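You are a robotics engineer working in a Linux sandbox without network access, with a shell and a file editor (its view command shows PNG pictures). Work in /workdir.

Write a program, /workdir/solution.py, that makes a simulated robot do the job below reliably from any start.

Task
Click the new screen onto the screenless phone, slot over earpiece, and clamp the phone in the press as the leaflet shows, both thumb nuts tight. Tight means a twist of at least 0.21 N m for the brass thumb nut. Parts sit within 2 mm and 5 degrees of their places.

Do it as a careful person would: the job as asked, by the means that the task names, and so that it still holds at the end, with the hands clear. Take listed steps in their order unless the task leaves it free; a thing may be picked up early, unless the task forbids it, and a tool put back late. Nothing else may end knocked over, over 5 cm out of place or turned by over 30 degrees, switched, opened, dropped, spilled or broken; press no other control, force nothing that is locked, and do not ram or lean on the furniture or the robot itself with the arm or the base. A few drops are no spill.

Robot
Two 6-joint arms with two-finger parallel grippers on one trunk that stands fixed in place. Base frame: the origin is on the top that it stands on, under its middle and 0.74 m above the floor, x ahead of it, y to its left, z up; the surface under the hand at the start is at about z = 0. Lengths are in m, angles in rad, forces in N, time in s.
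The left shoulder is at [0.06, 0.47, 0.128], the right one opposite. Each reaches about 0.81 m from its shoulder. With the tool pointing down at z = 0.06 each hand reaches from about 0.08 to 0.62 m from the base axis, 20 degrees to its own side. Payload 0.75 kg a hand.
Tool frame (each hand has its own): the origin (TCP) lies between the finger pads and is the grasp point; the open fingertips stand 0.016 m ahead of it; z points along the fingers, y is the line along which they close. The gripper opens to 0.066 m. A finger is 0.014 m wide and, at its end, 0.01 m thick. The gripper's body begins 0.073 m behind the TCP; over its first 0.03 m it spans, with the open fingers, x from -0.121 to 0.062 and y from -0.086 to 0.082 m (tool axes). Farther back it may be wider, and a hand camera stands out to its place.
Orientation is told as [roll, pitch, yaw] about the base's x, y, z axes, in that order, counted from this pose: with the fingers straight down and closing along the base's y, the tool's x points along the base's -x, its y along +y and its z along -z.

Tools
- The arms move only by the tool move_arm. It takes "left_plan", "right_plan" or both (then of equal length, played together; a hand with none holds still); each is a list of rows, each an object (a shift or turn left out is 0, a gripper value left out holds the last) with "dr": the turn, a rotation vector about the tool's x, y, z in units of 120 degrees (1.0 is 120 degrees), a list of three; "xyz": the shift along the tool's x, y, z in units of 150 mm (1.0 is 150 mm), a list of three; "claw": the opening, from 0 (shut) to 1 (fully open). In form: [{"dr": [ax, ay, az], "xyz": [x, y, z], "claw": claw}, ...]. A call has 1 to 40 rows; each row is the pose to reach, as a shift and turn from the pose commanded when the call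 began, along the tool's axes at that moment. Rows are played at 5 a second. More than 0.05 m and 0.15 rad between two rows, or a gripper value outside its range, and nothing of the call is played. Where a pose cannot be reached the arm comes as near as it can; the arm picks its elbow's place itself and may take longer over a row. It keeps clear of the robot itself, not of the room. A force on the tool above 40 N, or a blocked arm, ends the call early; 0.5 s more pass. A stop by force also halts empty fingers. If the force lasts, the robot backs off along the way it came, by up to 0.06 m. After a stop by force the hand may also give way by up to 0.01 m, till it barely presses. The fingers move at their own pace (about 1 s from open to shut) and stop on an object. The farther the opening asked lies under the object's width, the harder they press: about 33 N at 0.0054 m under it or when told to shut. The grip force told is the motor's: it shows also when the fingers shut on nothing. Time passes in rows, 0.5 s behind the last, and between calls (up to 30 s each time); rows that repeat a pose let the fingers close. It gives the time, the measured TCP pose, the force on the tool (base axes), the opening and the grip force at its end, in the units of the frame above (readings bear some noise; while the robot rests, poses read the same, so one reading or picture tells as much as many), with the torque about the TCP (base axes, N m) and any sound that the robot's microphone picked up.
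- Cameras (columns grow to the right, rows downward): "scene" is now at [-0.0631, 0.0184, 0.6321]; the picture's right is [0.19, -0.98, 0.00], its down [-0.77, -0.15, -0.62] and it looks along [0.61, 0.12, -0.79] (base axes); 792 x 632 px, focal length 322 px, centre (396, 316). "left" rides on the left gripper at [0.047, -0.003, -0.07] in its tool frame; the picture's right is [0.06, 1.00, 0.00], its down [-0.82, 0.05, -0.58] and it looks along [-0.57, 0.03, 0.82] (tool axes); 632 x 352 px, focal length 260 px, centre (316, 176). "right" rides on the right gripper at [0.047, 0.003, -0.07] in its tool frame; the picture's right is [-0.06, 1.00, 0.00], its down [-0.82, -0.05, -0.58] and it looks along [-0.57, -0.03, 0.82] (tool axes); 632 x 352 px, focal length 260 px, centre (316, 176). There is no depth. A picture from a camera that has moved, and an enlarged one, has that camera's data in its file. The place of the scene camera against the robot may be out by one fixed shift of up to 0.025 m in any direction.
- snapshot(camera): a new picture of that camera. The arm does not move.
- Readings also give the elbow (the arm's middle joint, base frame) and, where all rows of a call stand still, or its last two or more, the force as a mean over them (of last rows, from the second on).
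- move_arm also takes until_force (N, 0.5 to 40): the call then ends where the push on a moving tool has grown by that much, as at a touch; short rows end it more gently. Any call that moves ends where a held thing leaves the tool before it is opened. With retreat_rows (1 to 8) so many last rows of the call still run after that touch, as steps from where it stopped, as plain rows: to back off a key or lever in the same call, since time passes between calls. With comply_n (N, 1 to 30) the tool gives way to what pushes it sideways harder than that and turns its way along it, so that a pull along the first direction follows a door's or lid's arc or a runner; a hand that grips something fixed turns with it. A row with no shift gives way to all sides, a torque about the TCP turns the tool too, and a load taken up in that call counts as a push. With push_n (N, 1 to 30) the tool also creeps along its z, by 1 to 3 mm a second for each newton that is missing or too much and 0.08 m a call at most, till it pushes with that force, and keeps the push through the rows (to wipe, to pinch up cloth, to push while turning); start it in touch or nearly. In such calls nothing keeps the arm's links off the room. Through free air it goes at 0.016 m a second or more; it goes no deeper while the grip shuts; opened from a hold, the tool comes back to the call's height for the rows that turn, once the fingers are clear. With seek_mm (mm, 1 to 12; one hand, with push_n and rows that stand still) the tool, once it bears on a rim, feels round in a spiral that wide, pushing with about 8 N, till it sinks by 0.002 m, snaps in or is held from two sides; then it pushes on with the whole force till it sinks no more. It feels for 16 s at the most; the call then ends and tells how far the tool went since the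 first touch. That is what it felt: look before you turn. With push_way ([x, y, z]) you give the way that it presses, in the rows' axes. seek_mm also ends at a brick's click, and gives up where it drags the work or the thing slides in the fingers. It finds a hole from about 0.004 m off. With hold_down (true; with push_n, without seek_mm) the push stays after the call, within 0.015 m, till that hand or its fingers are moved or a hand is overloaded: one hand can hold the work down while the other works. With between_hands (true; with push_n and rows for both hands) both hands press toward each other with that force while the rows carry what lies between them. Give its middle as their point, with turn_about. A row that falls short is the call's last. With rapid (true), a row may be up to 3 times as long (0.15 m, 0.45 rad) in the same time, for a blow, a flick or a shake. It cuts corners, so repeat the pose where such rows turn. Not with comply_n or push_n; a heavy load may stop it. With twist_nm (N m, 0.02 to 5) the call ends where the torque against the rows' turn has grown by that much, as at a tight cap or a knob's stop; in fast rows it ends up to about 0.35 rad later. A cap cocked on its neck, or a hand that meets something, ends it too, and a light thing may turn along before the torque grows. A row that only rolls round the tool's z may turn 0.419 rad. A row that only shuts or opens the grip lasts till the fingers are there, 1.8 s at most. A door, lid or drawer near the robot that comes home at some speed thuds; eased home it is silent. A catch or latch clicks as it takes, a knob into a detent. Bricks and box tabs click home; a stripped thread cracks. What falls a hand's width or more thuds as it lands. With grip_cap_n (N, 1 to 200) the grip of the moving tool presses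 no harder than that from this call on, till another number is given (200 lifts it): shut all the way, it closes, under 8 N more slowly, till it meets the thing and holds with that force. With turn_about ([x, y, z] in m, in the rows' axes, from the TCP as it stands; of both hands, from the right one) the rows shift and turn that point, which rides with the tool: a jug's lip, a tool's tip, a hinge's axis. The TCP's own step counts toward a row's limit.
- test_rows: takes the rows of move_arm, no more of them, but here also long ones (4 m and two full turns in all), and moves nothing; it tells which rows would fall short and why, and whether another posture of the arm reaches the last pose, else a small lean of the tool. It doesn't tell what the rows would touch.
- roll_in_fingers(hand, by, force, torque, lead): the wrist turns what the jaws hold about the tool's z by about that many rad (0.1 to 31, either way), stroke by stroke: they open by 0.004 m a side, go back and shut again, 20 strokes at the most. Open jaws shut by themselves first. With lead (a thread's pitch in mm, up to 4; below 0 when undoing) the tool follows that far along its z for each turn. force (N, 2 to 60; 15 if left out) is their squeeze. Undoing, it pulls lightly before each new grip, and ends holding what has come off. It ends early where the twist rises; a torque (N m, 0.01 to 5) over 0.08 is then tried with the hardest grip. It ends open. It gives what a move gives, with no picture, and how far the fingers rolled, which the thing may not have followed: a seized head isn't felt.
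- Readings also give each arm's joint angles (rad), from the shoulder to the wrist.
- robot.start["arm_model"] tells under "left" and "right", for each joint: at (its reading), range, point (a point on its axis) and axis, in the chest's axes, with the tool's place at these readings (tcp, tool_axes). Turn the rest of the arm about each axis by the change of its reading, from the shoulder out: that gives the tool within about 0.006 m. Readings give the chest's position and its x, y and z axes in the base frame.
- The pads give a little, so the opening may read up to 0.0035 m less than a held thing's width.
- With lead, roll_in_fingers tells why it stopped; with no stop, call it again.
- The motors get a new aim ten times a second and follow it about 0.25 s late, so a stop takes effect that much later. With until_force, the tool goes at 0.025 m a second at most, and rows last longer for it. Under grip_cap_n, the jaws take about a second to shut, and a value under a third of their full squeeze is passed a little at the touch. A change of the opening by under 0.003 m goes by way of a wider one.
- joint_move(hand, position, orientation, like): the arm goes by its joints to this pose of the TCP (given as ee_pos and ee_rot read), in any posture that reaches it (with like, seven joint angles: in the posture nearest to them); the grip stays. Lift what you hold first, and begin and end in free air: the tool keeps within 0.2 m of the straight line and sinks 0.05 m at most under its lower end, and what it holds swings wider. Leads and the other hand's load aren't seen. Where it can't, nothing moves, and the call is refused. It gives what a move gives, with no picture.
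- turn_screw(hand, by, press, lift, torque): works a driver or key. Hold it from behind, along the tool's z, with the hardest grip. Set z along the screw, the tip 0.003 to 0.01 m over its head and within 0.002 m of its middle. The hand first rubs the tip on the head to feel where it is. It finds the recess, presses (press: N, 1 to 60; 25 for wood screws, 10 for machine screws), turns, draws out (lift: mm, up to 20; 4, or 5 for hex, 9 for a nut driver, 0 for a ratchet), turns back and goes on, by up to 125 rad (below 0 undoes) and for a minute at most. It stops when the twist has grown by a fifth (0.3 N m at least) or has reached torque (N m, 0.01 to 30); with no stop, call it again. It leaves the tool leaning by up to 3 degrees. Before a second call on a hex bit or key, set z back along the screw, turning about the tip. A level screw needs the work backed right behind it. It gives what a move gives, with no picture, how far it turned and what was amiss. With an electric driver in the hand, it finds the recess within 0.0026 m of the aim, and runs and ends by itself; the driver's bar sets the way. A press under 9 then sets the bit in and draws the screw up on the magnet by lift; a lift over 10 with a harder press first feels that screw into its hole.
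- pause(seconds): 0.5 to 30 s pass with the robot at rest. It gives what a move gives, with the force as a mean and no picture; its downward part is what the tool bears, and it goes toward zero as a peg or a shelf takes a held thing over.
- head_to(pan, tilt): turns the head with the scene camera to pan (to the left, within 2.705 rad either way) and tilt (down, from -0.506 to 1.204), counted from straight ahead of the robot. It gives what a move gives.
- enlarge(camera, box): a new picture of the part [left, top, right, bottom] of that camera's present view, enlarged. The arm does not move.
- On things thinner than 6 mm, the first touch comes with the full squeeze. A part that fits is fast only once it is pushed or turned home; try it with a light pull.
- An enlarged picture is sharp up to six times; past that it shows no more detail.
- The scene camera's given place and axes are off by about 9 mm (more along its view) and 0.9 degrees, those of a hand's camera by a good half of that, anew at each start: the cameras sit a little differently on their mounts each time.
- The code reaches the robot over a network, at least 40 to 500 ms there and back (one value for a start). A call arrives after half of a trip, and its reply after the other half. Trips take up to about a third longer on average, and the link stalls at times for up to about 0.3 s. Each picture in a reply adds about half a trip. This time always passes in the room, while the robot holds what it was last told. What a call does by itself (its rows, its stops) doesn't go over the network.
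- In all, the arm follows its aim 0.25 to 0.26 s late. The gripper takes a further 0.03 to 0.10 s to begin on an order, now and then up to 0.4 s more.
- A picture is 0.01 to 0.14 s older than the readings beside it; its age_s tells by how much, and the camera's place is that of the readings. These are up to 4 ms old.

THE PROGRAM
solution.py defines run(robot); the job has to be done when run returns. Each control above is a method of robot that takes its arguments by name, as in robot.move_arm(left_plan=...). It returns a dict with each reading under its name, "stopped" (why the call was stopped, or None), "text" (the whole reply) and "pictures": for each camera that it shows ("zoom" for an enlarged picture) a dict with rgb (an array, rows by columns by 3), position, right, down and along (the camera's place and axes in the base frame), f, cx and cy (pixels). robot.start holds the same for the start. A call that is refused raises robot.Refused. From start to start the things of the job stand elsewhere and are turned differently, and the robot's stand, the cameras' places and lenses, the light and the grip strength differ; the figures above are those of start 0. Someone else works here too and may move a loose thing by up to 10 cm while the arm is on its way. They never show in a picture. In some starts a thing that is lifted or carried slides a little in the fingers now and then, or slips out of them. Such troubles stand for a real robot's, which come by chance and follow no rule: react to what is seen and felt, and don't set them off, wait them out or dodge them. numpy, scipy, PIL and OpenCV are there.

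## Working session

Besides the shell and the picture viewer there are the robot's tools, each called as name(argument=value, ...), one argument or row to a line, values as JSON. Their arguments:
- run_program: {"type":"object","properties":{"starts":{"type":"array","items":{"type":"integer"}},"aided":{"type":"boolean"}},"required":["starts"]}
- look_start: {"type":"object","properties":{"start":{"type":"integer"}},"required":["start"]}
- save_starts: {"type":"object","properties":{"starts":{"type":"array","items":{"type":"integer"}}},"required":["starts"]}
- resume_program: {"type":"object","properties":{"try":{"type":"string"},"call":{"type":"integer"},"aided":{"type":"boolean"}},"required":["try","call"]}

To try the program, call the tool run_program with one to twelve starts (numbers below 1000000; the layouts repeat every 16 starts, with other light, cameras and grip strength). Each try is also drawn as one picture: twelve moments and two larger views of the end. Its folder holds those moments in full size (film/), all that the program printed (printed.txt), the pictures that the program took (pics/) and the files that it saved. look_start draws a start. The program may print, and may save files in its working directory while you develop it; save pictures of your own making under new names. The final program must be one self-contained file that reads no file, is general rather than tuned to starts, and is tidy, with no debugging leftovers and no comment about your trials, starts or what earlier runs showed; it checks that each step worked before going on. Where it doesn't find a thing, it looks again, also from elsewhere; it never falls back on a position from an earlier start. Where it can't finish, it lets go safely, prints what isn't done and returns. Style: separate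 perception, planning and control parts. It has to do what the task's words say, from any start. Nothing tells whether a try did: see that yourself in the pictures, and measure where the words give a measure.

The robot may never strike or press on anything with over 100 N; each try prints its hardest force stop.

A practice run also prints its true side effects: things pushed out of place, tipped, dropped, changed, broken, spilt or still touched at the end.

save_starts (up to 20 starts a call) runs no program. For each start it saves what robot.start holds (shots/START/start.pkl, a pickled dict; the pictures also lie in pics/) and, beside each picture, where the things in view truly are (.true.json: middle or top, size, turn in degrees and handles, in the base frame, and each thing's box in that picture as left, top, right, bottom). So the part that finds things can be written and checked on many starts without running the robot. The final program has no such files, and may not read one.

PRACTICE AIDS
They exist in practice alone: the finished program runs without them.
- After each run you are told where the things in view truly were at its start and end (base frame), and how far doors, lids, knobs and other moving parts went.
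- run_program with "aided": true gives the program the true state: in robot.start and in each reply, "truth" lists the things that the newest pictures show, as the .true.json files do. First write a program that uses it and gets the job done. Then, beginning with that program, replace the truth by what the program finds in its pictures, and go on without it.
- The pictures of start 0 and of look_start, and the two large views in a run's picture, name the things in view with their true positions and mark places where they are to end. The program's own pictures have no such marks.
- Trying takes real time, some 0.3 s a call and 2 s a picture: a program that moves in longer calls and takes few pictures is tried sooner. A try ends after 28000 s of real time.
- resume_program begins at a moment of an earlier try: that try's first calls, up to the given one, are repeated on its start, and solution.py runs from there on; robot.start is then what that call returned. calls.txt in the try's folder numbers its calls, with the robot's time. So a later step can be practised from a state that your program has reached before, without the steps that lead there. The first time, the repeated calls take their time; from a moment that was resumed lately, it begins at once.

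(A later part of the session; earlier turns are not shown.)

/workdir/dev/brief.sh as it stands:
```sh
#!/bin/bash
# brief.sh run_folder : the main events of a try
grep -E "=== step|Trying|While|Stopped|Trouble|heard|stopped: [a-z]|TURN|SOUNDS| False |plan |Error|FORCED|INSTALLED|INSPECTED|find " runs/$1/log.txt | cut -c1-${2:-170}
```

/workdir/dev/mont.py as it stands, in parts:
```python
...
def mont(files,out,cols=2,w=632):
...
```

run_program(
  starts=[7,12],
)

```text
start 7: the program ran to its end; ended at 632 s after 146 calls; force stops 0; side effects: none; picture: runs/035_start7/film.png
truly, at the start (base frame, m): green phone mould middle [0.155, 0.086, 0.009], turned 81.0 degrees; screenless pink phone middle [0.251, -0.288, 0.018], turned -82.0 degrees; black press pad middle [0.265, 0.285, 0.018], turned -76.0 degrees; red pressure plate middle [0.345, 0.305, 0.019], turned -76.0 degrees; new white screen middle [0.336, -0.276, 0.015], turned -82.0 degrees; brass thumb nut middle [0.154, -0.057, 0.008], turned -56.0 degrees; brass thumb nut middle [0.425, -0.017, 0.008], turned 54.0 degrees; grey press mat middle [0.263, 0.285, 0.007], turned -76.0 degrees; grey screen mat middle [0.331, -0.299, 0.007], turned -82.0 degrees; screen press leaflet middle [0.61, -0.057, 0.133], turned -86.0 degrees
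truly, at the end (base frame, m): green phone mould middle [0.32, 0.01, 0.02], turned 90.0 degrees; screenless pink phone middle [0.374, 0.011, 0.018], turned -90.0 degrees; black press pad middle [0.265, 0.285, 0.018], turned -76.0 degrees; red pressure plate middle [0.345, 0.305, 0.019], turned -76.0 degrees; new white screen middle [0.336, -0.276, 0.015], turned -82.0 degrees; brass thumb nut middle [0.154, -0.057, 0.008], turned -56.0 degrees; brass thumb nut middle [0.425, -0.017, 0.008], turned 54.0 degrees; grey screen mat middle [0.331, -0.299, 0.007], turned -82.0 degrees; grey press mat middle [0.263, 0.284, 0.007], turned -76.0 degrees
Trying again: forced drop of the mould.
Trying again: forced drop of the phone.
Traceback (most recent call last):
  File "solution.py", line 2283, in run
    _say('=== step', k, name); step(); _save(job, k + 1)
                               ~~~~^^
  File "solution.py", line 2062, in fit_phone
    self.lay_on(self.bench.phone, mould, 0 if np.sin(yaw_of(mould.world)) < 0 else np.pi)
    ~~~~~~~~~~~^^^^^^^^^^^^^^^^^^^^^^^^^^^^^^^^^^^^^^^^^^^^^^^^^^^^^^^^^^^^^^^^^^^^^^^^^^
  File "solution.py", line 2054, in lay_on
    self.handler.install(part, lambda: level_over(below, HANDLING[part.name].seat) @ flat(0, 0, 0, turn))
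    ~~~~~~~~~~~~~~~~~~~~^^^^^^^^^^^^^^^^^^^^^^^^^^^^^^^^^^^^^^^^^^^^^^^^^^^^^^^^^^^^^^^^^^^^^^^^^^^^^^^^^
  File "solution.py", line 2203, in g
    out = f(self, *a, **k)
  File "solution.py", line 1897, in install
    self.locate(part)
    ~~~~~~~~~~~^^^^^^
  File "solution.py", line 1642, in locate
    raise Trouble('the %s is not to be seen' % part.name)
<run_path>.Trouble: the phone is not to be seen

SOUNDS [] calls 146 real 1027

start 12: the program ran to its end; ended at 656 s after 345 calls; force stops 0; side effects: none; picture: runs/035_start12/film.png
truly, at the start (base frame, m): green phone mould middle [0.182, 0.28, 0.014], turned 62.0 degrees; screenless pink phone middle [0.221, -0.282, 0.018], turned -62.0 degrees; black press pad middle [0.318, 0.263, 0.018], turned -107.0 degrees; red pressure plate middle [0.397, 0.239, 0.019], turned -107.0 degrees; new white screen middle [0.297, -0.242, 0.015], turned -62.0 degrees; brass thumb nut middle [0.414, -0.282, 0.012], turned 45.0 degrees; brass thumb nut middle [0.31, -0.342, 0.012], turned 93.0 degrees; grey screen mat middle [0.301, -0.265, 0.007], turned -62.0 degrees; grey press mat middle [0.316, 0.264, 0.007], turned -107.0 degrees; screen press leaflet middle [0.61, 0.027, 0.133], turned -90.0 degrees
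truly, at the end (base frame, m): green phone mould middle [0.27, 0.009, 0.02], turned 90.0 degrees; screenless pink phone middle [0.269, 0.009, 0.026], turned -90.0 degrees; black press pad middle [0.27, 0.01, 0.034], turned -90.0 degrees; red pressure plate middle [0.27, 0.01, 0.043], turned -90.0 degrees; new white screen middle [0.269, 0.009, 0.029], turned -90.0 degrees; brass thumb nut middle [0.27, 0.094, 0.055], turned 90.0 degrees; brass thumb nut middle [0.27, -0.074, 0.063], turned 103.0 degrees; grey screen mat middle [0.301, -0.265, 0.007], turned -62.0 degrees; grey press mat middle [0.316, 0.263, 0.007], turned -107.0 degrees; screen press leaflet middle [0.61, 0.027, 0.133], turned -90.0 degrees
Trying again: forced drop of the mould.
Trying again: forced drop of the phone.
Trying again: forced drop of the screen.
Trying again: forced drop of the pad.
Trying again: forced drop of the plate.
Trying again: forced drop of the nut.
Trying again: forced drop of the nut.
Trying again: the fingers find no room beside the nut.
SOUNDS ['snap'] calls 345 real 1154
```

```bash
cd /workdir; dev/brief.sh 035_start7 200 | sed -n 9,60p; echo; dev/brief.sh 035_start12 200 | sed -n 9,100p
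```

```text
[ 14   74s] === step 1 put the mould on the studs
[ 14   74s] plan mould (np.float64(1.08), 'left', 'grasp', '(2.6 0.0 15.5 | 0.0 -5.0 0.0)', 'goal', '(320.3 7.8 14.0 | 0.0 0.0 -89.6)')
[ 22  104s] FORCED DROP mould row 3 of 19 at (227.9 63.6 60.3 | 0.3 0.8 -91.8)
[ 23  106s] Trying again: forced drop of the mould.
[ 28  123s] find mould True (157.8 81.7 0.4 | -0.3 -1.6 82.0) f.mould:0.99/228
[ 31  139s] INSPECTED mould (157.8 81.6 0.5 | -0.5 -1.6 82.0) in press (75.0 161.9 1.1 | -0.4 -1.7 -8.4)
[ 31  139s] plan mould (np.float64(1.22), 'left', 'grasp', '(2.6 0.0 16.2 | 0.0 -5.0 0.0)', 'goal', '(320.3 7.8 14.0 | 0.0 0.0 -89.6)')
[ 52  205s] INSTALLED mould
[ 52  205s] === step 2 lay the phone in the mould
[ 52  205s] plan phone (np.float64(1.06), 'right', 'grasp', '(-2.6 0.0 12.0 | 0.0 -5.0 180.0)', 'goal', '(320.5 7.4 22.0 | 0.0 0.0 -89.6)')
[ 62  241s] FORCED DROP phone row 21 of 23 at (366.3 8.8 78.7 | 0.4 0.3 -89.7)
[ 63  243s] Trying again: forced drop of the phone.
[ 71  299s] find phone False (366.3 8.8 78.7 | 0.4 0.3 -89.7) f.phone:0.15/222
[ 73  341s] find phone False (366.3 8.8 78.7 | 0.4 0.3 -89.7) c.phone:0.23/167
[ 77  412s] find phone False (366.3 8.8 78.7 | 0.4 0.3 -89.7) c.phone:0.20/205
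[ 81  448s] find phone False (366.3 8.8 78.7 | 0.4 0.3 -89.7) c.phone:0.20/205
[ 83  460s] find phone False (366.3 8.8 78.7 | 0.4 0.3 -89.7) c.phone:0.20/205
[ 87  478s] find phone False (366.3 8.8 78.7 | 0.4 0.3 -89.7) c.phone:0.20/205
[ 89  490s] find phone False (366.3 8.8 78.7 | 0.4 0.3 -89.7) c.phone:0.20/205
[ 93  515s] find phone False (366.3 8.8 78.7 | 0.4 0.3 -89.7) c.phone:0.26/57
[ 95  531s] find phone False (366.3 8.8 78.7 | 0.4 0.3 -89.7) c.phone:0.26/57
[ 99  557s] find phone False (366.3 8.8 78.7 | 0.4 0.3 -89.7) c.phone:0.24/149
[101  582s] find phone False (366.3 8.8 78.7 | 0.4 0.3 -89.7) c.phone:0.10/146
[105  624s] find phone False (366.3 8.8 78.7 | 0.4 0.3 -89.7) c.phone:0.23/126
[107  666s] find phone False (366.3 8.8 78.7 | 0.4 0.3 -89.7) c.phone:0.25/112
[111  711s] find phone False (366.3 8.8 78.7 | 0.4 0.3 -89.7) c.phone:0.16/112
[113  752s] find phone False (366.3 8.8 78.7 | 0.4 0.3 -89.7) c.phone:0.16/222
[115  800s] find phone False (366.3 8.8 78.7 | 0.4 0.3 -89.7) c.phone:0.09/139
[119  858s] find phone False (366.3 8.8 78.7 | 0.4 0.3 -89.7) c.phone:0.04/220
[121  885s] find phone False (366.3 8.8 78.7 | 0.4 0.3 -89.7) c.phone:0.04/220
[123  900s] find phone False (366.3 8.8 78.7 | 0.4 0.3 -89.7) c.phone:0.19/106
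[127  918s] find phone False (366.3 8.8 78.7 | 0.4 0.3 -89.7) c.phone:0.19/106
[129  924s] find phone False (366.3 8.8 78.7 | 0.4 0.3 -89.7) c.phone:0.19/106
[134  944s] find phone False (366.3 8.8 78.7 | 0.4 0.3 -89.7) c.phone:0.19/106
[136  963s] find phone False (366.3 8.8 78.7 | 0.4 0.3 -89.7) c.phone:0.92/17
[141  991s] find phone False (366.3 8.8 78.7 | 0.4 0.3 -89.7) c.phone:0.92/17
[143 1010s] find phone False (366.3 8.8 78.7 | 0.4 0.3 -89.7) c.phone:0.34/192
    _say('=== step', k, name); step(); _save(job, k + 1)
    raise Trouble('the %s is not to be seen' % part.name)
<run_path>.Trouble: the phone is not to be seen
[146 1027s] SOUNDS [] calls 146 real 1027

[ 13   69s] === step 1 put the mould on the studs
[ 13   69s] plan mould (np.float64(0.6), 'left', 'grasp', '(4.0 0.0 13.6 | 0.0 0.0 0.0)', 'goal', '(266.4 10.1 14.0 | 0.0 0.0 -91.5)')
[ 21  102s] FORCED DROP mould row 7 of 23 at (245.5 149.4 98.6 | 6.6 0.6 -106.4)
[ 22  104s] Trying again: forced drop of the mould.
[ 27  121s] find mould True (228.9 199.2 16.3 | 0.9 -0.2 67.6) f.mould:1.00/227
[ 30  135s] INSPECTED mould (229.0 199.2 15.8 | 1.0 -0.1 67.6) in press (188.1 42.5 14.4 | 0.8 -0.0 -20.9)
[ 30  136s] plan mould (np.float64(1.13), 'left', 'grasp', '(16.0 0.0 12.8 | 0.0 0.0 0.0)', 'goal', '(266.4 10.1 14.0 | 0.0 0.0 -91.5)')
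[ 52  201s] INSTALLED mould
[ 52  201s] === step 2 lay the phone in the mould
[ 52  201s] plan phone (np.float64(0.45), 'right', 'grasp', '(-4.0 0.0 11.3 | 0.0 0.0 180.0)', 'goal', '(266.6 9.9 22.0 | 0.0 0.0 -91.4)')
[ 62  232s] FORCED DROP phone row 4 of 22 at (253.3 -206.3 75.8 | 0.0 0.1 -69.9)
[ 63  233s] Trying again: forced drop of the phone.
[ 68  250s] find phone True (213.0 -282.2 12.2 | -0.4 0.7 -63.2) f.phone:0.97/222
[ 71  268s] INSPECTED phone (212.3 -281.4 14.0 | 0.0 0.0 -63.2) in press (-292.8 46.3 13.8 | 0.1 -0.2 -151.7)
[ 71  268s] plan phone (np.float64(0.45), 'right', 'grasp', '(-4.0 0.0 11.3 | 0.0 0.0 180.0)', 'goal', '(266.8 10.0 22.0 | 0.0 0.0 -91.4)')
[ 96  358s] INSTALLED phone
[ 96  358s] === step 3 lay the screen on the phone
[ 96  359s] plan screen (np.float64(0.48), 'right', 'grasp', '(-4.0 0.0 9.3 | 0.0 0.0 180.0)', 'goal', '(266.5 9.5 28.5 | 0.0 0.0 -91.2)')
[103  383s] FORCED DROP screen row 2 of 19 at (309.1 -186.8 66.1 | -0.2 -0.0 -68.5)
[104  385s] Trying again: forced drop of the screen.
[109  411s] find screen True (284.6 -242.1 15.3 | -0.3 0.7 -63.5) f.screen:0.97/156
[112  429s] INSPECTED screen (285.4 -242.9 14.0 | 0.0 0.0 -63.7) in press (-252.3 -25.8 13.9 | 0.1 -0.2 -152.1)
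[112  429s] plan screen (np.float64(0.48), 'right', 'grasp', '(-4.0 0.0 9.3 | 0.0 0.0 180.0)', 'goal', '(266.1 9.5 28.5 | 0.0 0.0 -91.4)')
[139  501s] INSTALLED screen
[139  501s] === step 4 click the screen on
[144  513s]     move_arm stopped: None ['heard: snap']
[147  520s] === step 5 lay the pad on
[147  520s] plan pad (np.float64(0.5), 'left', 'grasp', '(4.0 0.0 12.3 | 0.0 0.0 0.0)', 'goal', '(266.4 10.1 29.5 | 0.0 0.0 -91.5)')
[157  554s] FORCED DROP pad row 6 of 14 at (338.3 91.4 77.2 | 0.2 0.1 -97.3)
[158  556s] Trying again: forced drop of the pad.
[163  573s] find pad True (343.5 185.2 21.9 | -10.4 0.8 77.9) f.pad:0.98/152
[166  588s] INSPECTED pad (342.9 184.9 22.8 | -10.6 1.1 77.7) in press (176.9 -71.8 21.7 | -10.8 1.2 -10.7)
[166  589s] plan pad (np.float64(0.84), 'left', 'grasp', '(4.0 0.0 14.0 | 0.0 0.0 0.0)', 'goal', '(266.4 10.1 29.5 | 0.0 0.0 -91.5)')
[194  677s] INSTALLED pad
[194  677s] === step 6 lay the plate on
[194  677s] plan plate (np.float64(0.52), 'left', 'grasp', '(4.0 0.0 13.3 | 0.0 0.0 0.0)', 'goal', '(266.4 10.1 37.5 | 0.0 0.0 -91.5)')
[204  704s] FORCED DROP plate row 4 of 14 at (379.3 121.4 70.2 | 0.5 -0.1 -100.4)
[205  706s] Trying again: forced drop of the plate.
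[210  720s] find plate True (404.4 224.2 12.8 | 1.2 -0.5 75.2) f.plate:1.00/152
[213  733s] INSPECTED plate (403.3 223.8 14.0 | 0.0 0.0 75.1) in press (217.3 -131.1 13.0 | -0.2 0.1 -13.4)
[213  734s] plan plate (np.float64(0.99), 'left', 'grasp', '(4.0 0.0 15.8 | 0.0 0.0 0.0)', 'goal', '(266.4 10.1 37.5 | 0.0 0.0 -91.5)')
[239  810s] INSTALLED plate
[239  810s] === step 7 run the nuts down
[239  810s] plan nut (np.float64(2.05), 'right', 'grasp', '(-5.4 0.0 21.9 | 0.0 -20.0 0.0)', 'goal', '(268.6 94.0 55.3 | 0.0 0.0 73.5)')
[239  811s] plan nut (np.float64(0.03), 'right', 'grasp', '(0.0 0.0 17.8 | 0.0 0.0 0.0)', 'goal', '(264.1 -73.9 55.3 | 0.0 0.0 58.5)')
[239  811s] plan nut (np.float64(0.63), 'right', 'grasp', '(0.0 0.0 20.0 | 0.0 0.0 0.0)', 'goal', '(264.1 -73.9 55.3 | 0.0 0.0 58.5)')
[239  811s] plan nut (np.float64(1.63), 'right', 'grasp', '(-5.4 0.0 19.9 | 0.0 -20.0 0.0)', 'goal', '(268.6 94.0 55.3 | 0.0 0.0 73.5)')
[239  811s] plan nut (np.float64(2.05), 'right', 'grasp', '(-5.4 0.0 21.9 | 0.0 -20.0 0.0)', 'goal', '(268.6 94.0 55.3 | 0.0 0.0 73.5)')
[250  853s] FORCED DROP nut row 18 of 21 at (310.1 94.9 77.9 | 0.3 -0.3 73.6)
[251  854s] Trying again: forced drop of the nut.
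[258  890s] find nut True (357.6 86.9 -2.5 | -0.1 0.8 -0.0) f.nut:0.62/81
[261  910s] INSPECTED nut (358.5 87.6 -3.7 | 1.7 0.0 -0.0) in press (80.0 -90.0 -4.5 | 1.5 -0.1 -88.5)
[261  910s] plan nut (np.float64(0.47), 'left', 'grasp', '(0.0 0.0 19.9 | 0.0 0.0 0.0)', 'goal', '(268.6 94.0 55.3 | 0.0 0.0 -61.5)')
[282  971s] INSTALLED nut
[282  972s] plan nut (np.float64(0.03), 'right', 'grasp', '(0.0 0.0 17.8 | 0.0 0.0 0.0)', 'goal', '(264.1 -73.9 55.3 | 0.0 0.0 58.5)')
[291  999s] FORCED DROP nut row 11 of 16 at (310.5 -72.9 77.7 | -0.1 0.1 58.4)
[292 1000s] Trying again: forced drop of the nut.
[297 1011s] find nut True (328.1 -124.8 2.0 | 0.2 0.4 0.0) f.nut:0.97/81
[300 1023s] INSPECTED nut (327.3 -124.0 4.0 | 0.0 0.0 0.3) in press (-132.4 -64.5 3.7 | -0.2 -0.1 -88.2)
[300 1023s] plan nut (np.float64(0.06), 'right', 'grasp', '(0.0 0.0 17.8 | 0.0 0.0 0.0)', 'goal', '(264.1 -73.9 55.3 | 0.0 0.0 58.5)')
[306 1040s] Trying again: the fingers find no room beside the nut.
[311 1053s] find nut True (328.1 -124.6 2.0 | 0.2 0.4 0.0) f.nut:0.96/81
[314 1067s] INSPECTED nut (327.3 -123.9 4.0 | 0.0 0.0 0.2) in press (-132.3 -64.4 3.7 | -0.2 -0.1 -88.3)
[314 1067s] plan nut (np.float64(0.14), 'right', 'grasp', '(0.0 0.0 17.8 | 0.0 0.0 0.0)', 'goal', '(264.1 -73.9 55.3 | 0.0 0.0 58.5)')
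[345 1154s] INSTALLED nut
[345 1154s] SOUNDS ['snap'] calls 345 real 1154
```

View /workdir/runs/035_start7/film.png

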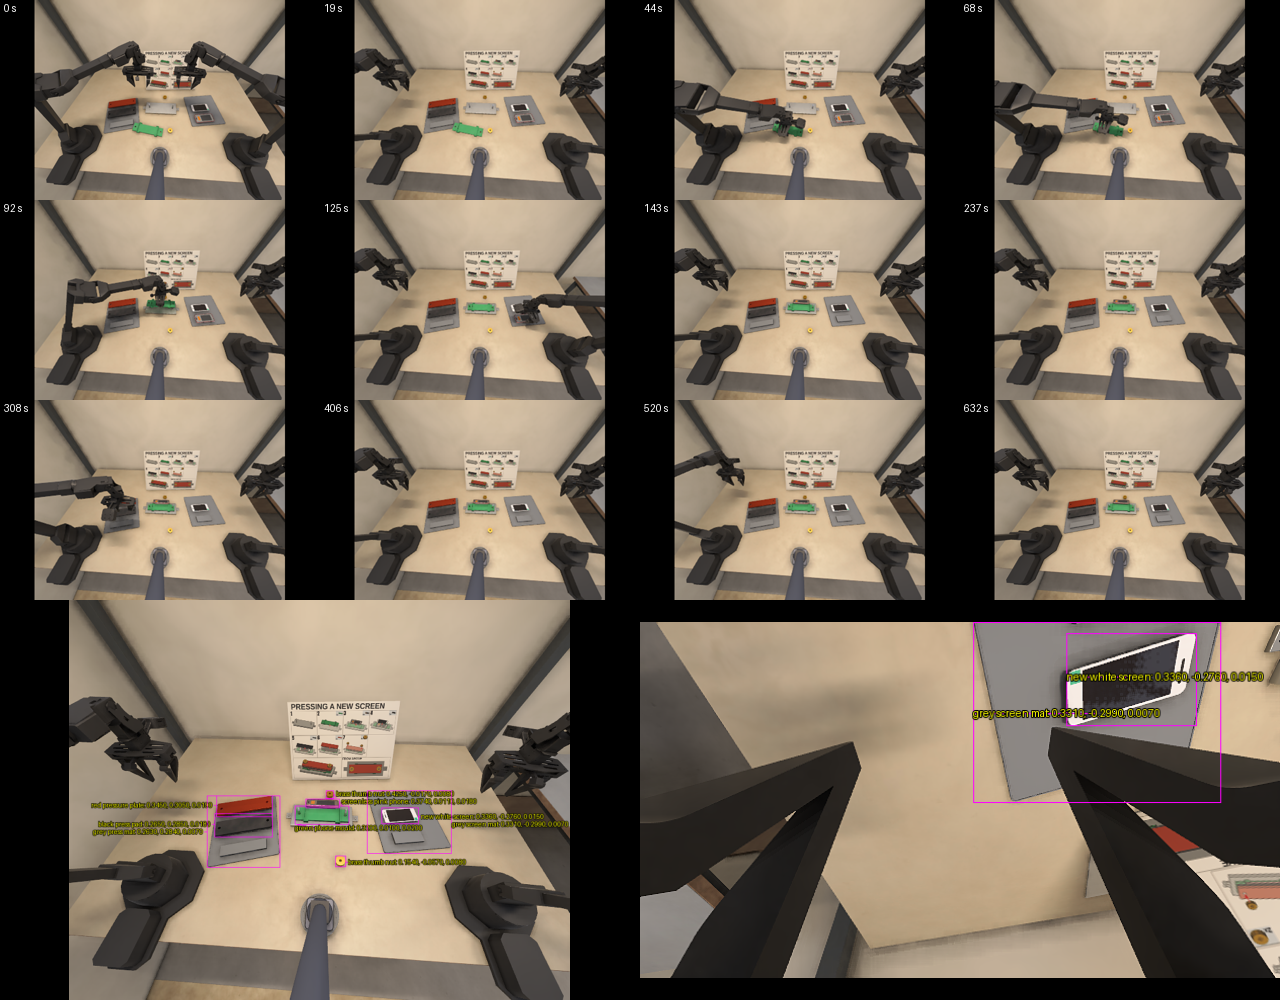

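```bash
cd /workdir; ls runs/035_start7/pics | sed -n 1,200p | grep png | tr '\n' ' ' | cut -c1-1500; echo; ls runs/035_start12/*.jpg | tr '\n' ' ' | sed 's#runs/035_start12/##g'; cat dev/mont.py
```

```text
000_left.png 000_right.png 000_scene.png 004_scene.png 005_zoom.png 006_zoom.png 007_zoom.png 008_zoom.png 010_zoom.png 011_zoom.png 013_zoom.png 014_zoom.png 015_zoom.png 019_left.png 022_left.png 024_left.png 036_scene.png 037_zoom.png 040_left.png 041_zoom.png 043_left.png 046_left.png 053_left.png 054_zoom.png 057_left.png 058_zoom.png 060_left.png 061_zoom.png 066_left.png 067_zoom.png 073_right.png 075_right.png 087_scene.png 088_zoom.png 089_zoom.png 090_zoom.png 092_zoom.png 095_left.png 100_right.png 105_left.png 108_left.png 113_right.png 115_right.png 120_left.png 123_left.png 128_right.png 130_right.png 135_left.png 138_left.png 143_right.png 146_right.png 149_right.png 154_left.png 157_left.png 159_left.png 163_right.png 165_right.png 171_left.png 173_left.png 179_right.png 181_right.png 

fit_005_find.jpg fit_006_find.jpg fit_007_find.jpg fit_008_find.jpg fit_009_find.jpg fit_010_find.jpg fit_011_find.jpg fit_013_align.jpg fit_015_part.jpg fit_017_part.jpg fit_027_find.jpg fit_030_stack.jpg fit_032_part.jpg fit_034_part.jpg fit_040_stack.jpg fit_044_stack.jpg fit_047_stack.jpg fit_052_stack.jpg fit_056_part.jpg fit_058_part.jpg fit_068_find.jpg fit_071_stack.jpg fit_073_part.jpg fit_075_part.jpg fit_082_stack.jpg fit_086_stack.jpg fit_089_stack.jpg fit_092_stack.jpg fit_096_stack.jpg fit_098_part.jpg fit_100_part.jpg fit_109_find.jpg fit_112_stack.jpg fit_114_part.jpg fit_116_part.jpg fit_121_stack.jpg fit_126_stack.jpg fit_134_stack.jpg fit_139_stack.jpg fit_142_stack.jpg fit_147_stack.jpg fit_151_part.jpg fit_153_part.jpg fit_163_find.jpg fit_166_stack.jpg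 fit_168_part.jpg fit_170_part.jpg fit_179_stack.jpg fit_183_stack.jpg fit_186_stack.jpg fit_189_stack.jpg fit_194_stack.jpg fit_196_part.jpg fit_198_part.jpg fit_210_find.jpg fit_213_stack.jpg fit_215_part.jpg fit_217_part.jpg fit_227_stack.jpg fit_231_stack.jpg fit_234_stack.jpg fit_239_stack.jpg fit_243_part.jpg fit_245_part.jpg fit_258_find.jpg fit_261_stack.jpg fit_263_part.jpg fit_265_part.jpg fit_271_stack.jpg fit_275_stack.jpg fit_278_stack.jpg fit_282_stack.jpg fit_286_part.jpg fit_288_part.jpg fit_297_find.jpg fit_300_stack.jpg fit_302_part.jpg fit_304_part.jpg fit_311_find.jpg fit_314_stack.jpg fit_316_part.jpg fit_318_part.jpg fit_323_stack.jpg fit_326_stack.jpg fit_329_stack.jpg fit_332_stack.jpg fit_335_stack.jpg fit_338_stack.jpg fit_341_stack.jpg fit_345_stack.jpg import sys,cv2,numpy as np,glob,os
def mont(files,out,cols=2,w=632):
    ims=[]
    for f in files:
        im=cv2.imread(f) if isinstance(f,str) else f
        s=w/im.shape[1]; im=cv2.resize(im,None,fx=s,fy=s,interpolation=cv2.INTER_AREA)[:,:w]
        if isinstance(f,str): cv2.putText(im,os.path.basename(f)[:-4],(5,18),0,0.55,(0,255,255),2)
        ims.append(im)
    rows=[]
    for i in range(0,len(ims),cols):
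        r=ims[i:i+cols]; h=max(x.shape[0] for x in r)
        o=np.zeros((h,w*cols,3),np.uint8)
        for j,x in enumerate(r): o[:x.shape[0],j*w:j*w+x.shape[1]]=x
        rows.append(o)
    cv2.imwrite(out,np.vstack(rows))
if __name__=='__main__':
    d,a,b=sys.argv[1],int(sys.argv[2]),int(sys.argv[3])
    fs=sorted(glob.glob(d+'/pics/*.png'))[a:b]
    mont(fs,sys.argv[4] if len(sys.argv)>4 else '/tmp/a.png',int(sys.argv[5]) if len(sys.argv)>5 else 2,int(sys.argv[6]) if len(sys.argv)>6 else 632)
```

```bash
cd /workdir; cat > dev/m.py <<'E'
import sys; sys.path.insert(0,'/workdir/dev')
from mont import mont
import glob
# m.py out cols width files...
mont([f for p in sys.argv[4:] for f in sorted(glob.glob(p))], sys.argv[1], int(sys.argv[2]), int(sys.argv[3]))
E
python3 dev/m.py /tmp/a.png 2 632 runs/035_start7/pics/{088_zoom,089_zoom,095_left,100_right}.png;  python3 dev/m.py /tmp/b.png 3 560 runs/035_start12/fit_{258,261,265,282,297,304}*.jpg
```

```text
(no output)
```

View /tmp/a.png

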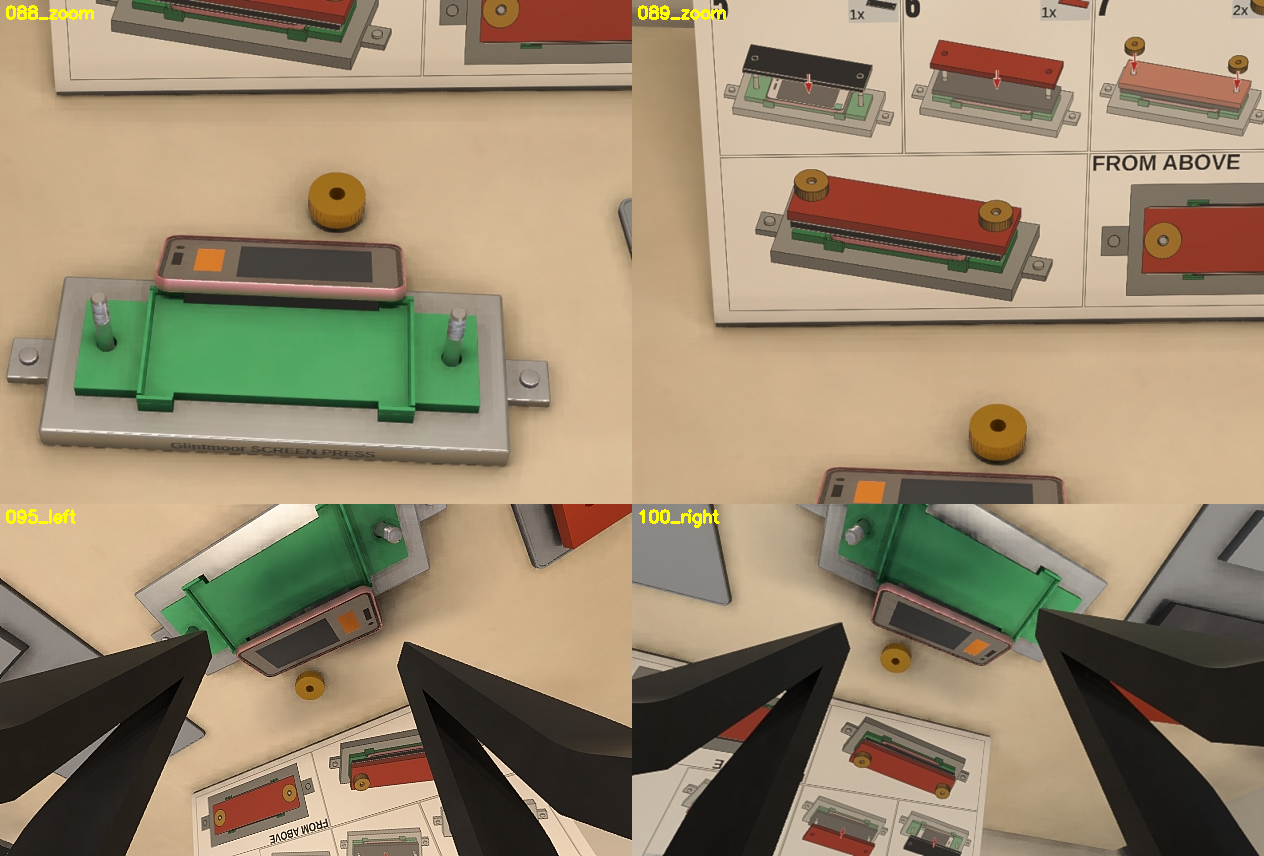

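View /tmp/b.png

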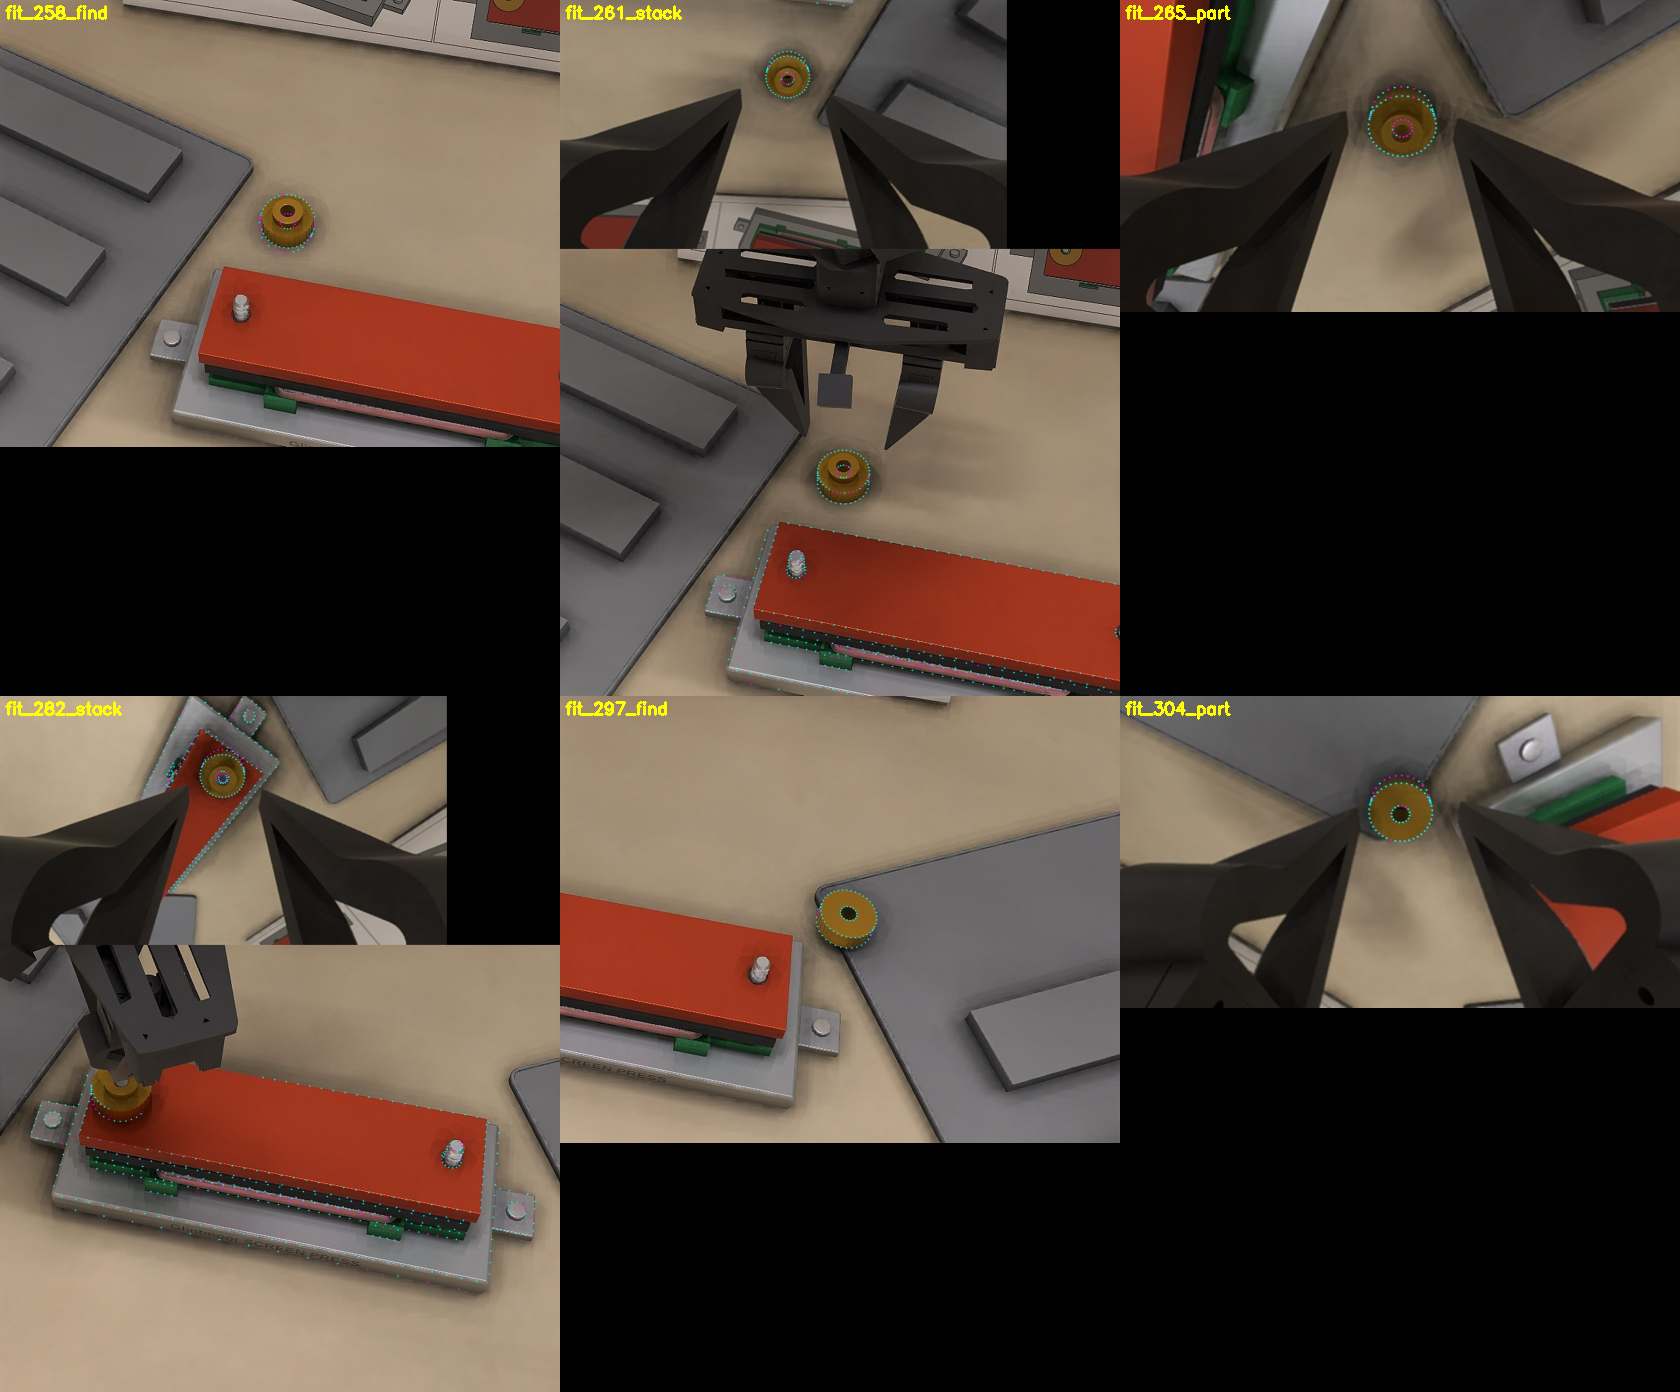

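```bash
cd /workdir; grep -n -i -B2 -A1 "stopped: .*\(left\|slip\|lost\|held\)" runs/*/printed.txt | cut -c1-230 | head -70
```

```text
runs/008_start0/printed.txt-17-[ 11   36s]    nut (451.0 -221.5 1.4 | 0.4 0.9 0.0)
runs/008_start0/printed.txt-18-[ 11   36s]    nut (145.8 33.4 4.1 | 0.4 1.1 0.0)
runs/008_start0/printed.txt:19:[ 12   38s]     move_arm stopped: None ["left joints allow a turn about the tool's z of: [2.269, -3.665]"]
runs/008_start0/printed.txt-20-[ 12   38s]     l follow 22 rows; at (325.4 182.7 160.3 | -0.2 -0.0 -90.2) lag [-3.1 -8.8  4.4  0.3  7.5  1.3] F [-2.7, 3.0, -1.0] gap 66.1
--
runs/016_start0/printed.txt-16-       {'name': 'brass thumb nut', 'centre': [0.32, 0.144, 0.056], 'size': [0.03, 0.03, 0.016], 'yaw': 78.0, 'tilt': 0, 'foot_top_z': [0.048, 0.064]}
runs/016_start0/printed.txt-17-       {'name': 'brass thumb nut', 'centre': [0.447, -0.216, 0.008], 'size': [0.03, 0.03, 0.016], 'yaw': 65.0, 'tilt': 0, 'foot_top_z': [0.0, 0.016]}
runs/016_start0/printed.txt:18:[220  250s]     roll_in_fingers stopped: it has come off its thread and is still held ['heard: pop', 'fingers rolled: 1.047', 'strokes: 1', 'stopped: it has come off its thread and is still held']
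runs/016_start0/printed.txt-19-[220  250s] {'by': 6, 'lead': 1.25, 'force': 15, 'torque': 0.4} clock 521.1 (318.9 140.7 78.7 | -1.1 1.5 -57.7) torque [0.24, 0.0, 0.03] F [-1.6, 2.9, 2.6] gap 0.0288 ['stopped', 'text', 'clock', 'ch
--
runs/016_start0/printed.txt-21-       {'name': 'brass thumb nut', 'centre': [0.32, 0.144, 0.056], 'size': [0.03, 0.03, 0.016], 'yaw': 18.0, 'tilt': 0, 'foot_top_z': [0.047, 0.064]}
runs/016_start0/printed.txt-22-       {'name': 'brass thumb nut', 'centre': [0.447, -0.216, 0.008], 'size': [0.03, 0.03, 0.016], 'yaw': 65.0, 'tilt': 0, 'foot_top_z': [0.0, 0.016]}
runs/016_start0/printed.txt:23:[222  258s]     roll_in_fingers stopped: it has come off its thread and is still held ['fingers rolled: 0.0', 'strokes: 1', 'stopped: it has come off its thread and is still held']
runs/016_start0/printed.txt-24-[222  258s] {'by': 6, 'lead': 1.25, 'force': 15, 'torque': 0.55} clock 524.1 (318.9 140.7 78.7 | -1.2 1.5 -58.9) torque [0.0, -0.07, -0.05] F [0.3, 0.0, 0.7] gap 0.0288 ['stopped', 'text', 'clock', '
--
runs/016_start0/printed.txt-26-       {'name': 'brass thumb nut', 'centre': [0.32, 0.144, 0.055], 'size': [0.03, 0.03, 0.016], 'yaw': 17.0, 'tilt': 0, 'foot_top_z': [0.047, 0.063]}
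runs/016_start0/printed.txt-27-       {'name': 'brass thumb nut', 'centre': [0.447, -0.216, 0.008], 'size': [0.03, 0.03, 0.016], 'yaw': 65.0, 'tilt': 0, 'foot_top_z': [0.0, 0.016]}
runs/016_start0/printed.txt:28:[224  266s]     roll_in_fingers stopped: it has come off its thread and is still held ['fingers rolled: 0.0', 'strokes: 1', 'stopped: it has come off its thread and is still held']
runs/016_start0/printed.txt-29-[224  266s] {'by': 6, 'lead': 1.25, 'force': 15, 'torque': 0.8} clock 527.0 (318.9 140.7 78.6 | -1.2 1.5 -59.1) torque [0.01, 0.04, -0.04] F [1.0, 0.7, 0.6] gap 0.0288 ['stopped', 'text', 'clock', 'c
--
runs/016_start0/printed.txt-31-       {'name': 'brass thumb nut', 'centre': [0.32, 0.144, 0.055], 'size': [0.03, 0.03, 0.016], 'yaw': 16.0, 'tilt': 0, 'foot_top_z': [0.047, 0.063]}
runs/016_start0/printed.txt-32-       {'name': 'brass thumb nut', 'centre': [0.447, -0.216, 0.008], 'size': [0.03, 0.03, 0.016], 'yaw': 65.0, 'tilt': 0, 'foot_top_z': [0.0, 0.016]}
runs/016_start0/printed.txt:33:[226  273s]     roll_in_fingers stopped: it has come off its thread and is still held ['fingers rolled: 0.0', 'strokes: 1', 'stopped: it has come off its thread and is still held']
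runs/016_start0/printed.txt-34-[226  273s] {'by': 6, 'lead': 1.25, 'force': 15, 'torque': 1.3} clock 530.1 (318.9 140.7 78.6 | -1.2 1.5 -59.3) torque [-0.05, 0.06, -0.07] F [0.0, -0.3, -0.3] gap 0.0288 ['stopped', 'text', 'clock',
--
runs/017_start0/printed.txt-20-       {'name': 'new white screen', 'centre': [0.32, 0.059, 0.029], 'size': [0.122, 0.056, 0.002], 'yaw': -90.0, 'tilt': 0, 'foot_top_z': [0.028, 0.03]}
runs/017_start0/printed.txt-21-       {'name': 'brass thumb nut', 'centre': [0.32, 0.144, 0.055], 'size': [0.03, 0.03, 0.016], 'yaw': -3.0, 'tilt': 0, 'foot_top_z': [0.047, 0.063]}
runs/017_start0/printed.txt:22:[236  162s]     move_arm stopped: stopped in row 3 (left hand): the held thing left the tool; the commanded pose is now the measured one ['stopped in row 3 (left hand): the held thing left the tool; 
runs/017_start0/printed.txt-23-[236  162s] (318.2 144.2 84.8 | -2.5 1.7 -77.8) [-0.1, 1.0, 0.8] 0.0002
--
runs/022_start0/printed.txt-101-[424  257s]     r roll_to/small 1 rows; at (302.7 -12.9 68.8 | -1.1 -0.9 135.5) lag [ 35.    4.2  -6.6  11.8 -19.8 -18.1] F [2.8, 17.1, -0.4] Tz 0.14 gap 6.9
runs/022_start0/printed.txt-102-[424  257s] SMALL right 9 wound -1.219 lag 0.019 torque 0.14 heard None F [2.8, 17.1, -0.4] gap 6.9
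runs/022_start0/printed.txt:103:[425  258s]     move_arm stopped: stopped in row 1 (right hand): the held thing left the tool; the commanded pose is now the measured one ['stopped in row 1 (right hand): the held thing left the too
runs/022_start0/printed.txt-104-Traceback (most recent call last):
--
runs/028_start0/printed.txt-49-[229  207s]     l push/experiment 1 rows; at (319.0 123.0 61.1 | -0.8 1.3 -89.9) lag [ -0.4 -74.5 -14.7  -1.9  19.    1.1] F [-11.3, 16.3, 35.2] Tz -0.04 gap 0.1
runs/028_start0/printed.txt-50-P   TRUTH    [('screenles', -90.0, 0, [0.022, 0.029]), ('black pre', -90.0, 0, [0.028, 0.038]), ('red press', -90.0, 0, [0.036, 0.048]), ('new white', -90.0, 0, [0.027, 0.03])]
runs/028_start0/printed.txt:51:[231  211s]     move_arm stopped: stopped in row 1 (left hand): the force on the tool passed its limit at 40 N (the readings are from after the stop); the commanded pose is now the measured one ['sto
runs/028_start0/printed.txt-52-[231  211s]     l push/experiment 1 rows; at (319.9 122.6 62.2 | -0.6 1.1 -89.9) lag [ -0.5 -22.6 -10.2   0.6  -0.7  -1.9] F [1.0, -1.0, 0.9] Tz 0.0 gap 0.0
--
runs/029_start1/printed.txt-72-[ 47  225s]     r go 5 rows; at (265.9 -261.1 29.8 | 0.3 -5.2 86.7) lag [ 0.5  3.   0.2 -0.8 -5.7  4.5] F [1.4, 1.1, 0.0] Tz 0.01 gap 65.9
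runs/029_start1/printed.txt-73-[ 48  227s]     r grip/pick 1 rows; at (265.8 -260.3 30.2 | 0.3 -5.3 86.7) lag [ 2.4  2.9 -1.4 -0.2 -4.9  6.2] F [0.7, 0.8, 0.0] Tz 0.01 gap 58.4
runs/029_start1/printed.txt:74:[ 49  231s]     move_arm stopped: stopped in row 6 (right hand): the held thing left the tool; the commanded pose is now the measured one ['stopped in row 6 (right hand): the held thing left the tool
runs/029_start1/printed.txt-75-Trying again: the right arm was stopped in row 6 (right hand): the held thing left the tool; the commanded pose is now the measured one.
--
runs/029_start1/printed.txt-152-[111  455s]        part moved (0.04 -0.05 -0.02 | 0.06 -0.06 0.10) in press (-1.8 0.3 28.1 | 0.2 -0.0 179.8) in hand (-5.1 -0.1 -18.5 | -0.3 -14.8 -179.9)
runs/029_start1/printed.txt-153-Trying again: the phone does not go in.
runs/029_start1/printed.txt:154:[112  460s]     move_arm stopped: stopped in row 11 (right hand): the held thing left the tool; the commanded pose is now the measured one ['heard: thud', 'stopped in row 11 (right hand): the held t
runs/029_start1/printed.txt-155-While putting the phone back: the right arm was stopped in row 11 (right hand): the held thing left the tool; the commanded pose is now the measured one
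--
runs/029_start1/printed.txt-237-[175  688s]     r go 5 rows; at (349.4 -263.7 30.0 | 0.4 -5.2 86.8) lag [-0.2  3.6 -3.6  1.8  1.   1.9] F [-0.2, 0.3, -0.6] Tz -0.05 gap 65.7
runs/029_start1/printed.txt-238-[176  691s]     r grip/pick 1 rows; at (349.5 -263.7 30.3 | 0.3 -5.2 86.9) lag [ 0.5  2.8 -3.2  0.   0.2  1.8] F [-0.5, 0.4, 0.4] Tz -0.03 gap 55.1
runs/029_start1/printed.txt:239:[177  698s]     move_arm stopped: stopped in row 16 (right hand): the held thing left the tool; the commanded pose is now the measured one ['heard: thud', 'stopped in row 16 (right hand): the held t
runs/029_start1/printed.txt-240-Trying again: the right arm was stopped in row 16 (right hand): the held thing left the tool; the commanded pose is now the measured one.
--
runs/029_start1/printed.txt-386-[279 1113s]     r nudge 3 rows; at (74.0 -181.2 22.4 | 0.3 -0.2 89.9) lag [-1.5  1.5 -0.5 -0.4 -0.2 -1.2] F [0.6, -0.1, -0.6] Tz 0.06 gap 44.2
runs/029_start1/printed.txt-387-[280 1114s]     r grip/pick 1 rows; at (73.9 -181.2 22.4 | 0.3 -0.2 89.9) lag [-1.2  1.2 -0.5 -0.4 -0.2 -0.6] F [-0.3, 2.3, 1.1] Tz 0.03 gap 28.3
runs/029_start1/printed.txt:388:[281 1116s]     move_arm stopped: stopped in row 8 (right hand): the held thing left the tool; the commanded pose is now the measured one ['stopped in row 8 (right hand): the held thing left the too
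runs/029_start1/printed.txt-389-Trying again: the right arm was stopped in row 8 (right hand): the held thing left the tool; the commanded pose is now the measured one.
--
runs/029_start2/printed.txt-179-[120  555s]     l go 5 rows; at (365.7 217.4 33.6 | -0.9 -20.1 -112.6) lag [-3.4 -0.2  1.1  4.4  0.7 -2.6] F [-0.7, 0.3, -0.5] Tz -0.03 gap 65.6
runs/029_start2/printed.txt-180-[121  558s]     l grip/pick 1 rows; at (366.1 217.2 33.6 | -0.7 -20.1 -112.7) lag [-3.2 -0.2  1.1  4.8 -1.6 -4.5] F [0.9, -0.1, 0.7] Tz 0.04 gap 53.6
runs/029_start2/printed.txt:181:[122  563s]     move_arm stopped: stopped in row 13 (left hand): the held thing left the tool; the commanded pose is now the measured one ['stopped in row 13 (left hand): the held thing left the too
runs/029_start2/printed.txt-182-Trying again: the left arm was stopped in row 13 (left hand): the held thing left the tool; the commanded pose is now the measured one.
--
runs/029_start3/printed.txt-160-[106  466s]     l go 5 rows; at (394.8 440.9 33.0 | -0.5 0.5 -91.0) lag [ 0.2  4.  -3.9  1.8  7.4 -5.1] F [3.7, 0.3, -0.2] Tz 0.01 gap 66.1
runs/029_start3/printed.txt-161-[107  467s]     l grip/pick 1 rows; at (394.9 440.7 33.1 | -0.5 0.4 -91.1) lag [-0.4  4.1 -4.5  4.3  7.8 -9.2] F [0.6, -0.1, 0.1] Tz -0.02 gap 54.8
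runs/029_start3/printed.txt:162:[108  472s]     move_arm stopped: stopped in row 16 (left hand): the held thing left the tool; the commanded pose is now the measured one ['stopped in row 16 (left hand): the held thing left the too
runs/029_start3/printed.txt-163-Trying again: the left arm was stopped in row 16 (left hand): the held thing left the tool; the commanded pose is now the measured one.
--
```

```bash
cd /workdir; for f in runs/029_start{1,2,3,4} runs/030_start1 runs/031_start{4,6}; do echo $f; grep -E "move_arm stopped: stopped in row.*held thing" -A0 $f/printed.txt | cut -c1-80; grep -E "travel/carry" $f/printed.txt | awk '{print $1,$2,$3,$4,$5,$6,$7}' | tr '\n' ';'; echo; done; sed -n 70,76p runs/031_start6/calls.txt | cut -c1-200
```

```text
runs/029_start1
[ 49  231s]     move_arm stopped: stopped in row 6 (right hand): the held thing 
--
[112  460s]     move_arm stopped: stopped in row 11 (right hand): the held thing
--
[177  698s]     move_arm stopped: stopped in row 16 (right hand): the held thing
--
[281 1116s]     move_arm stopped: stopped in row 8 (right hand): the held thing 

runs/029_start2
[122  563s]     move_arm stopped: stopped in row 13 (left hand): the held thing 

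runs/029_start3
[108  472s]     move_arm stopped: stopped in row 16 (left hand): the held thing 

runs/029_start4
[ 79  381s]     move_arm stopped: stopped in row 5 (left hand): the held thing l

runs/030_start1

runs/031_start4

runs/031_start6
[ 71  401s]     move_arm stopped: stopped in row 19 (right hand): the held thing

70 111.4 s move_arm
71 116.0 s move_arm
72 116.8 s joint_move
73 118.3 s move_arm
74 124.9 s move_arm
75 125.7 s joint_move
76 125.8 s snapshot
```

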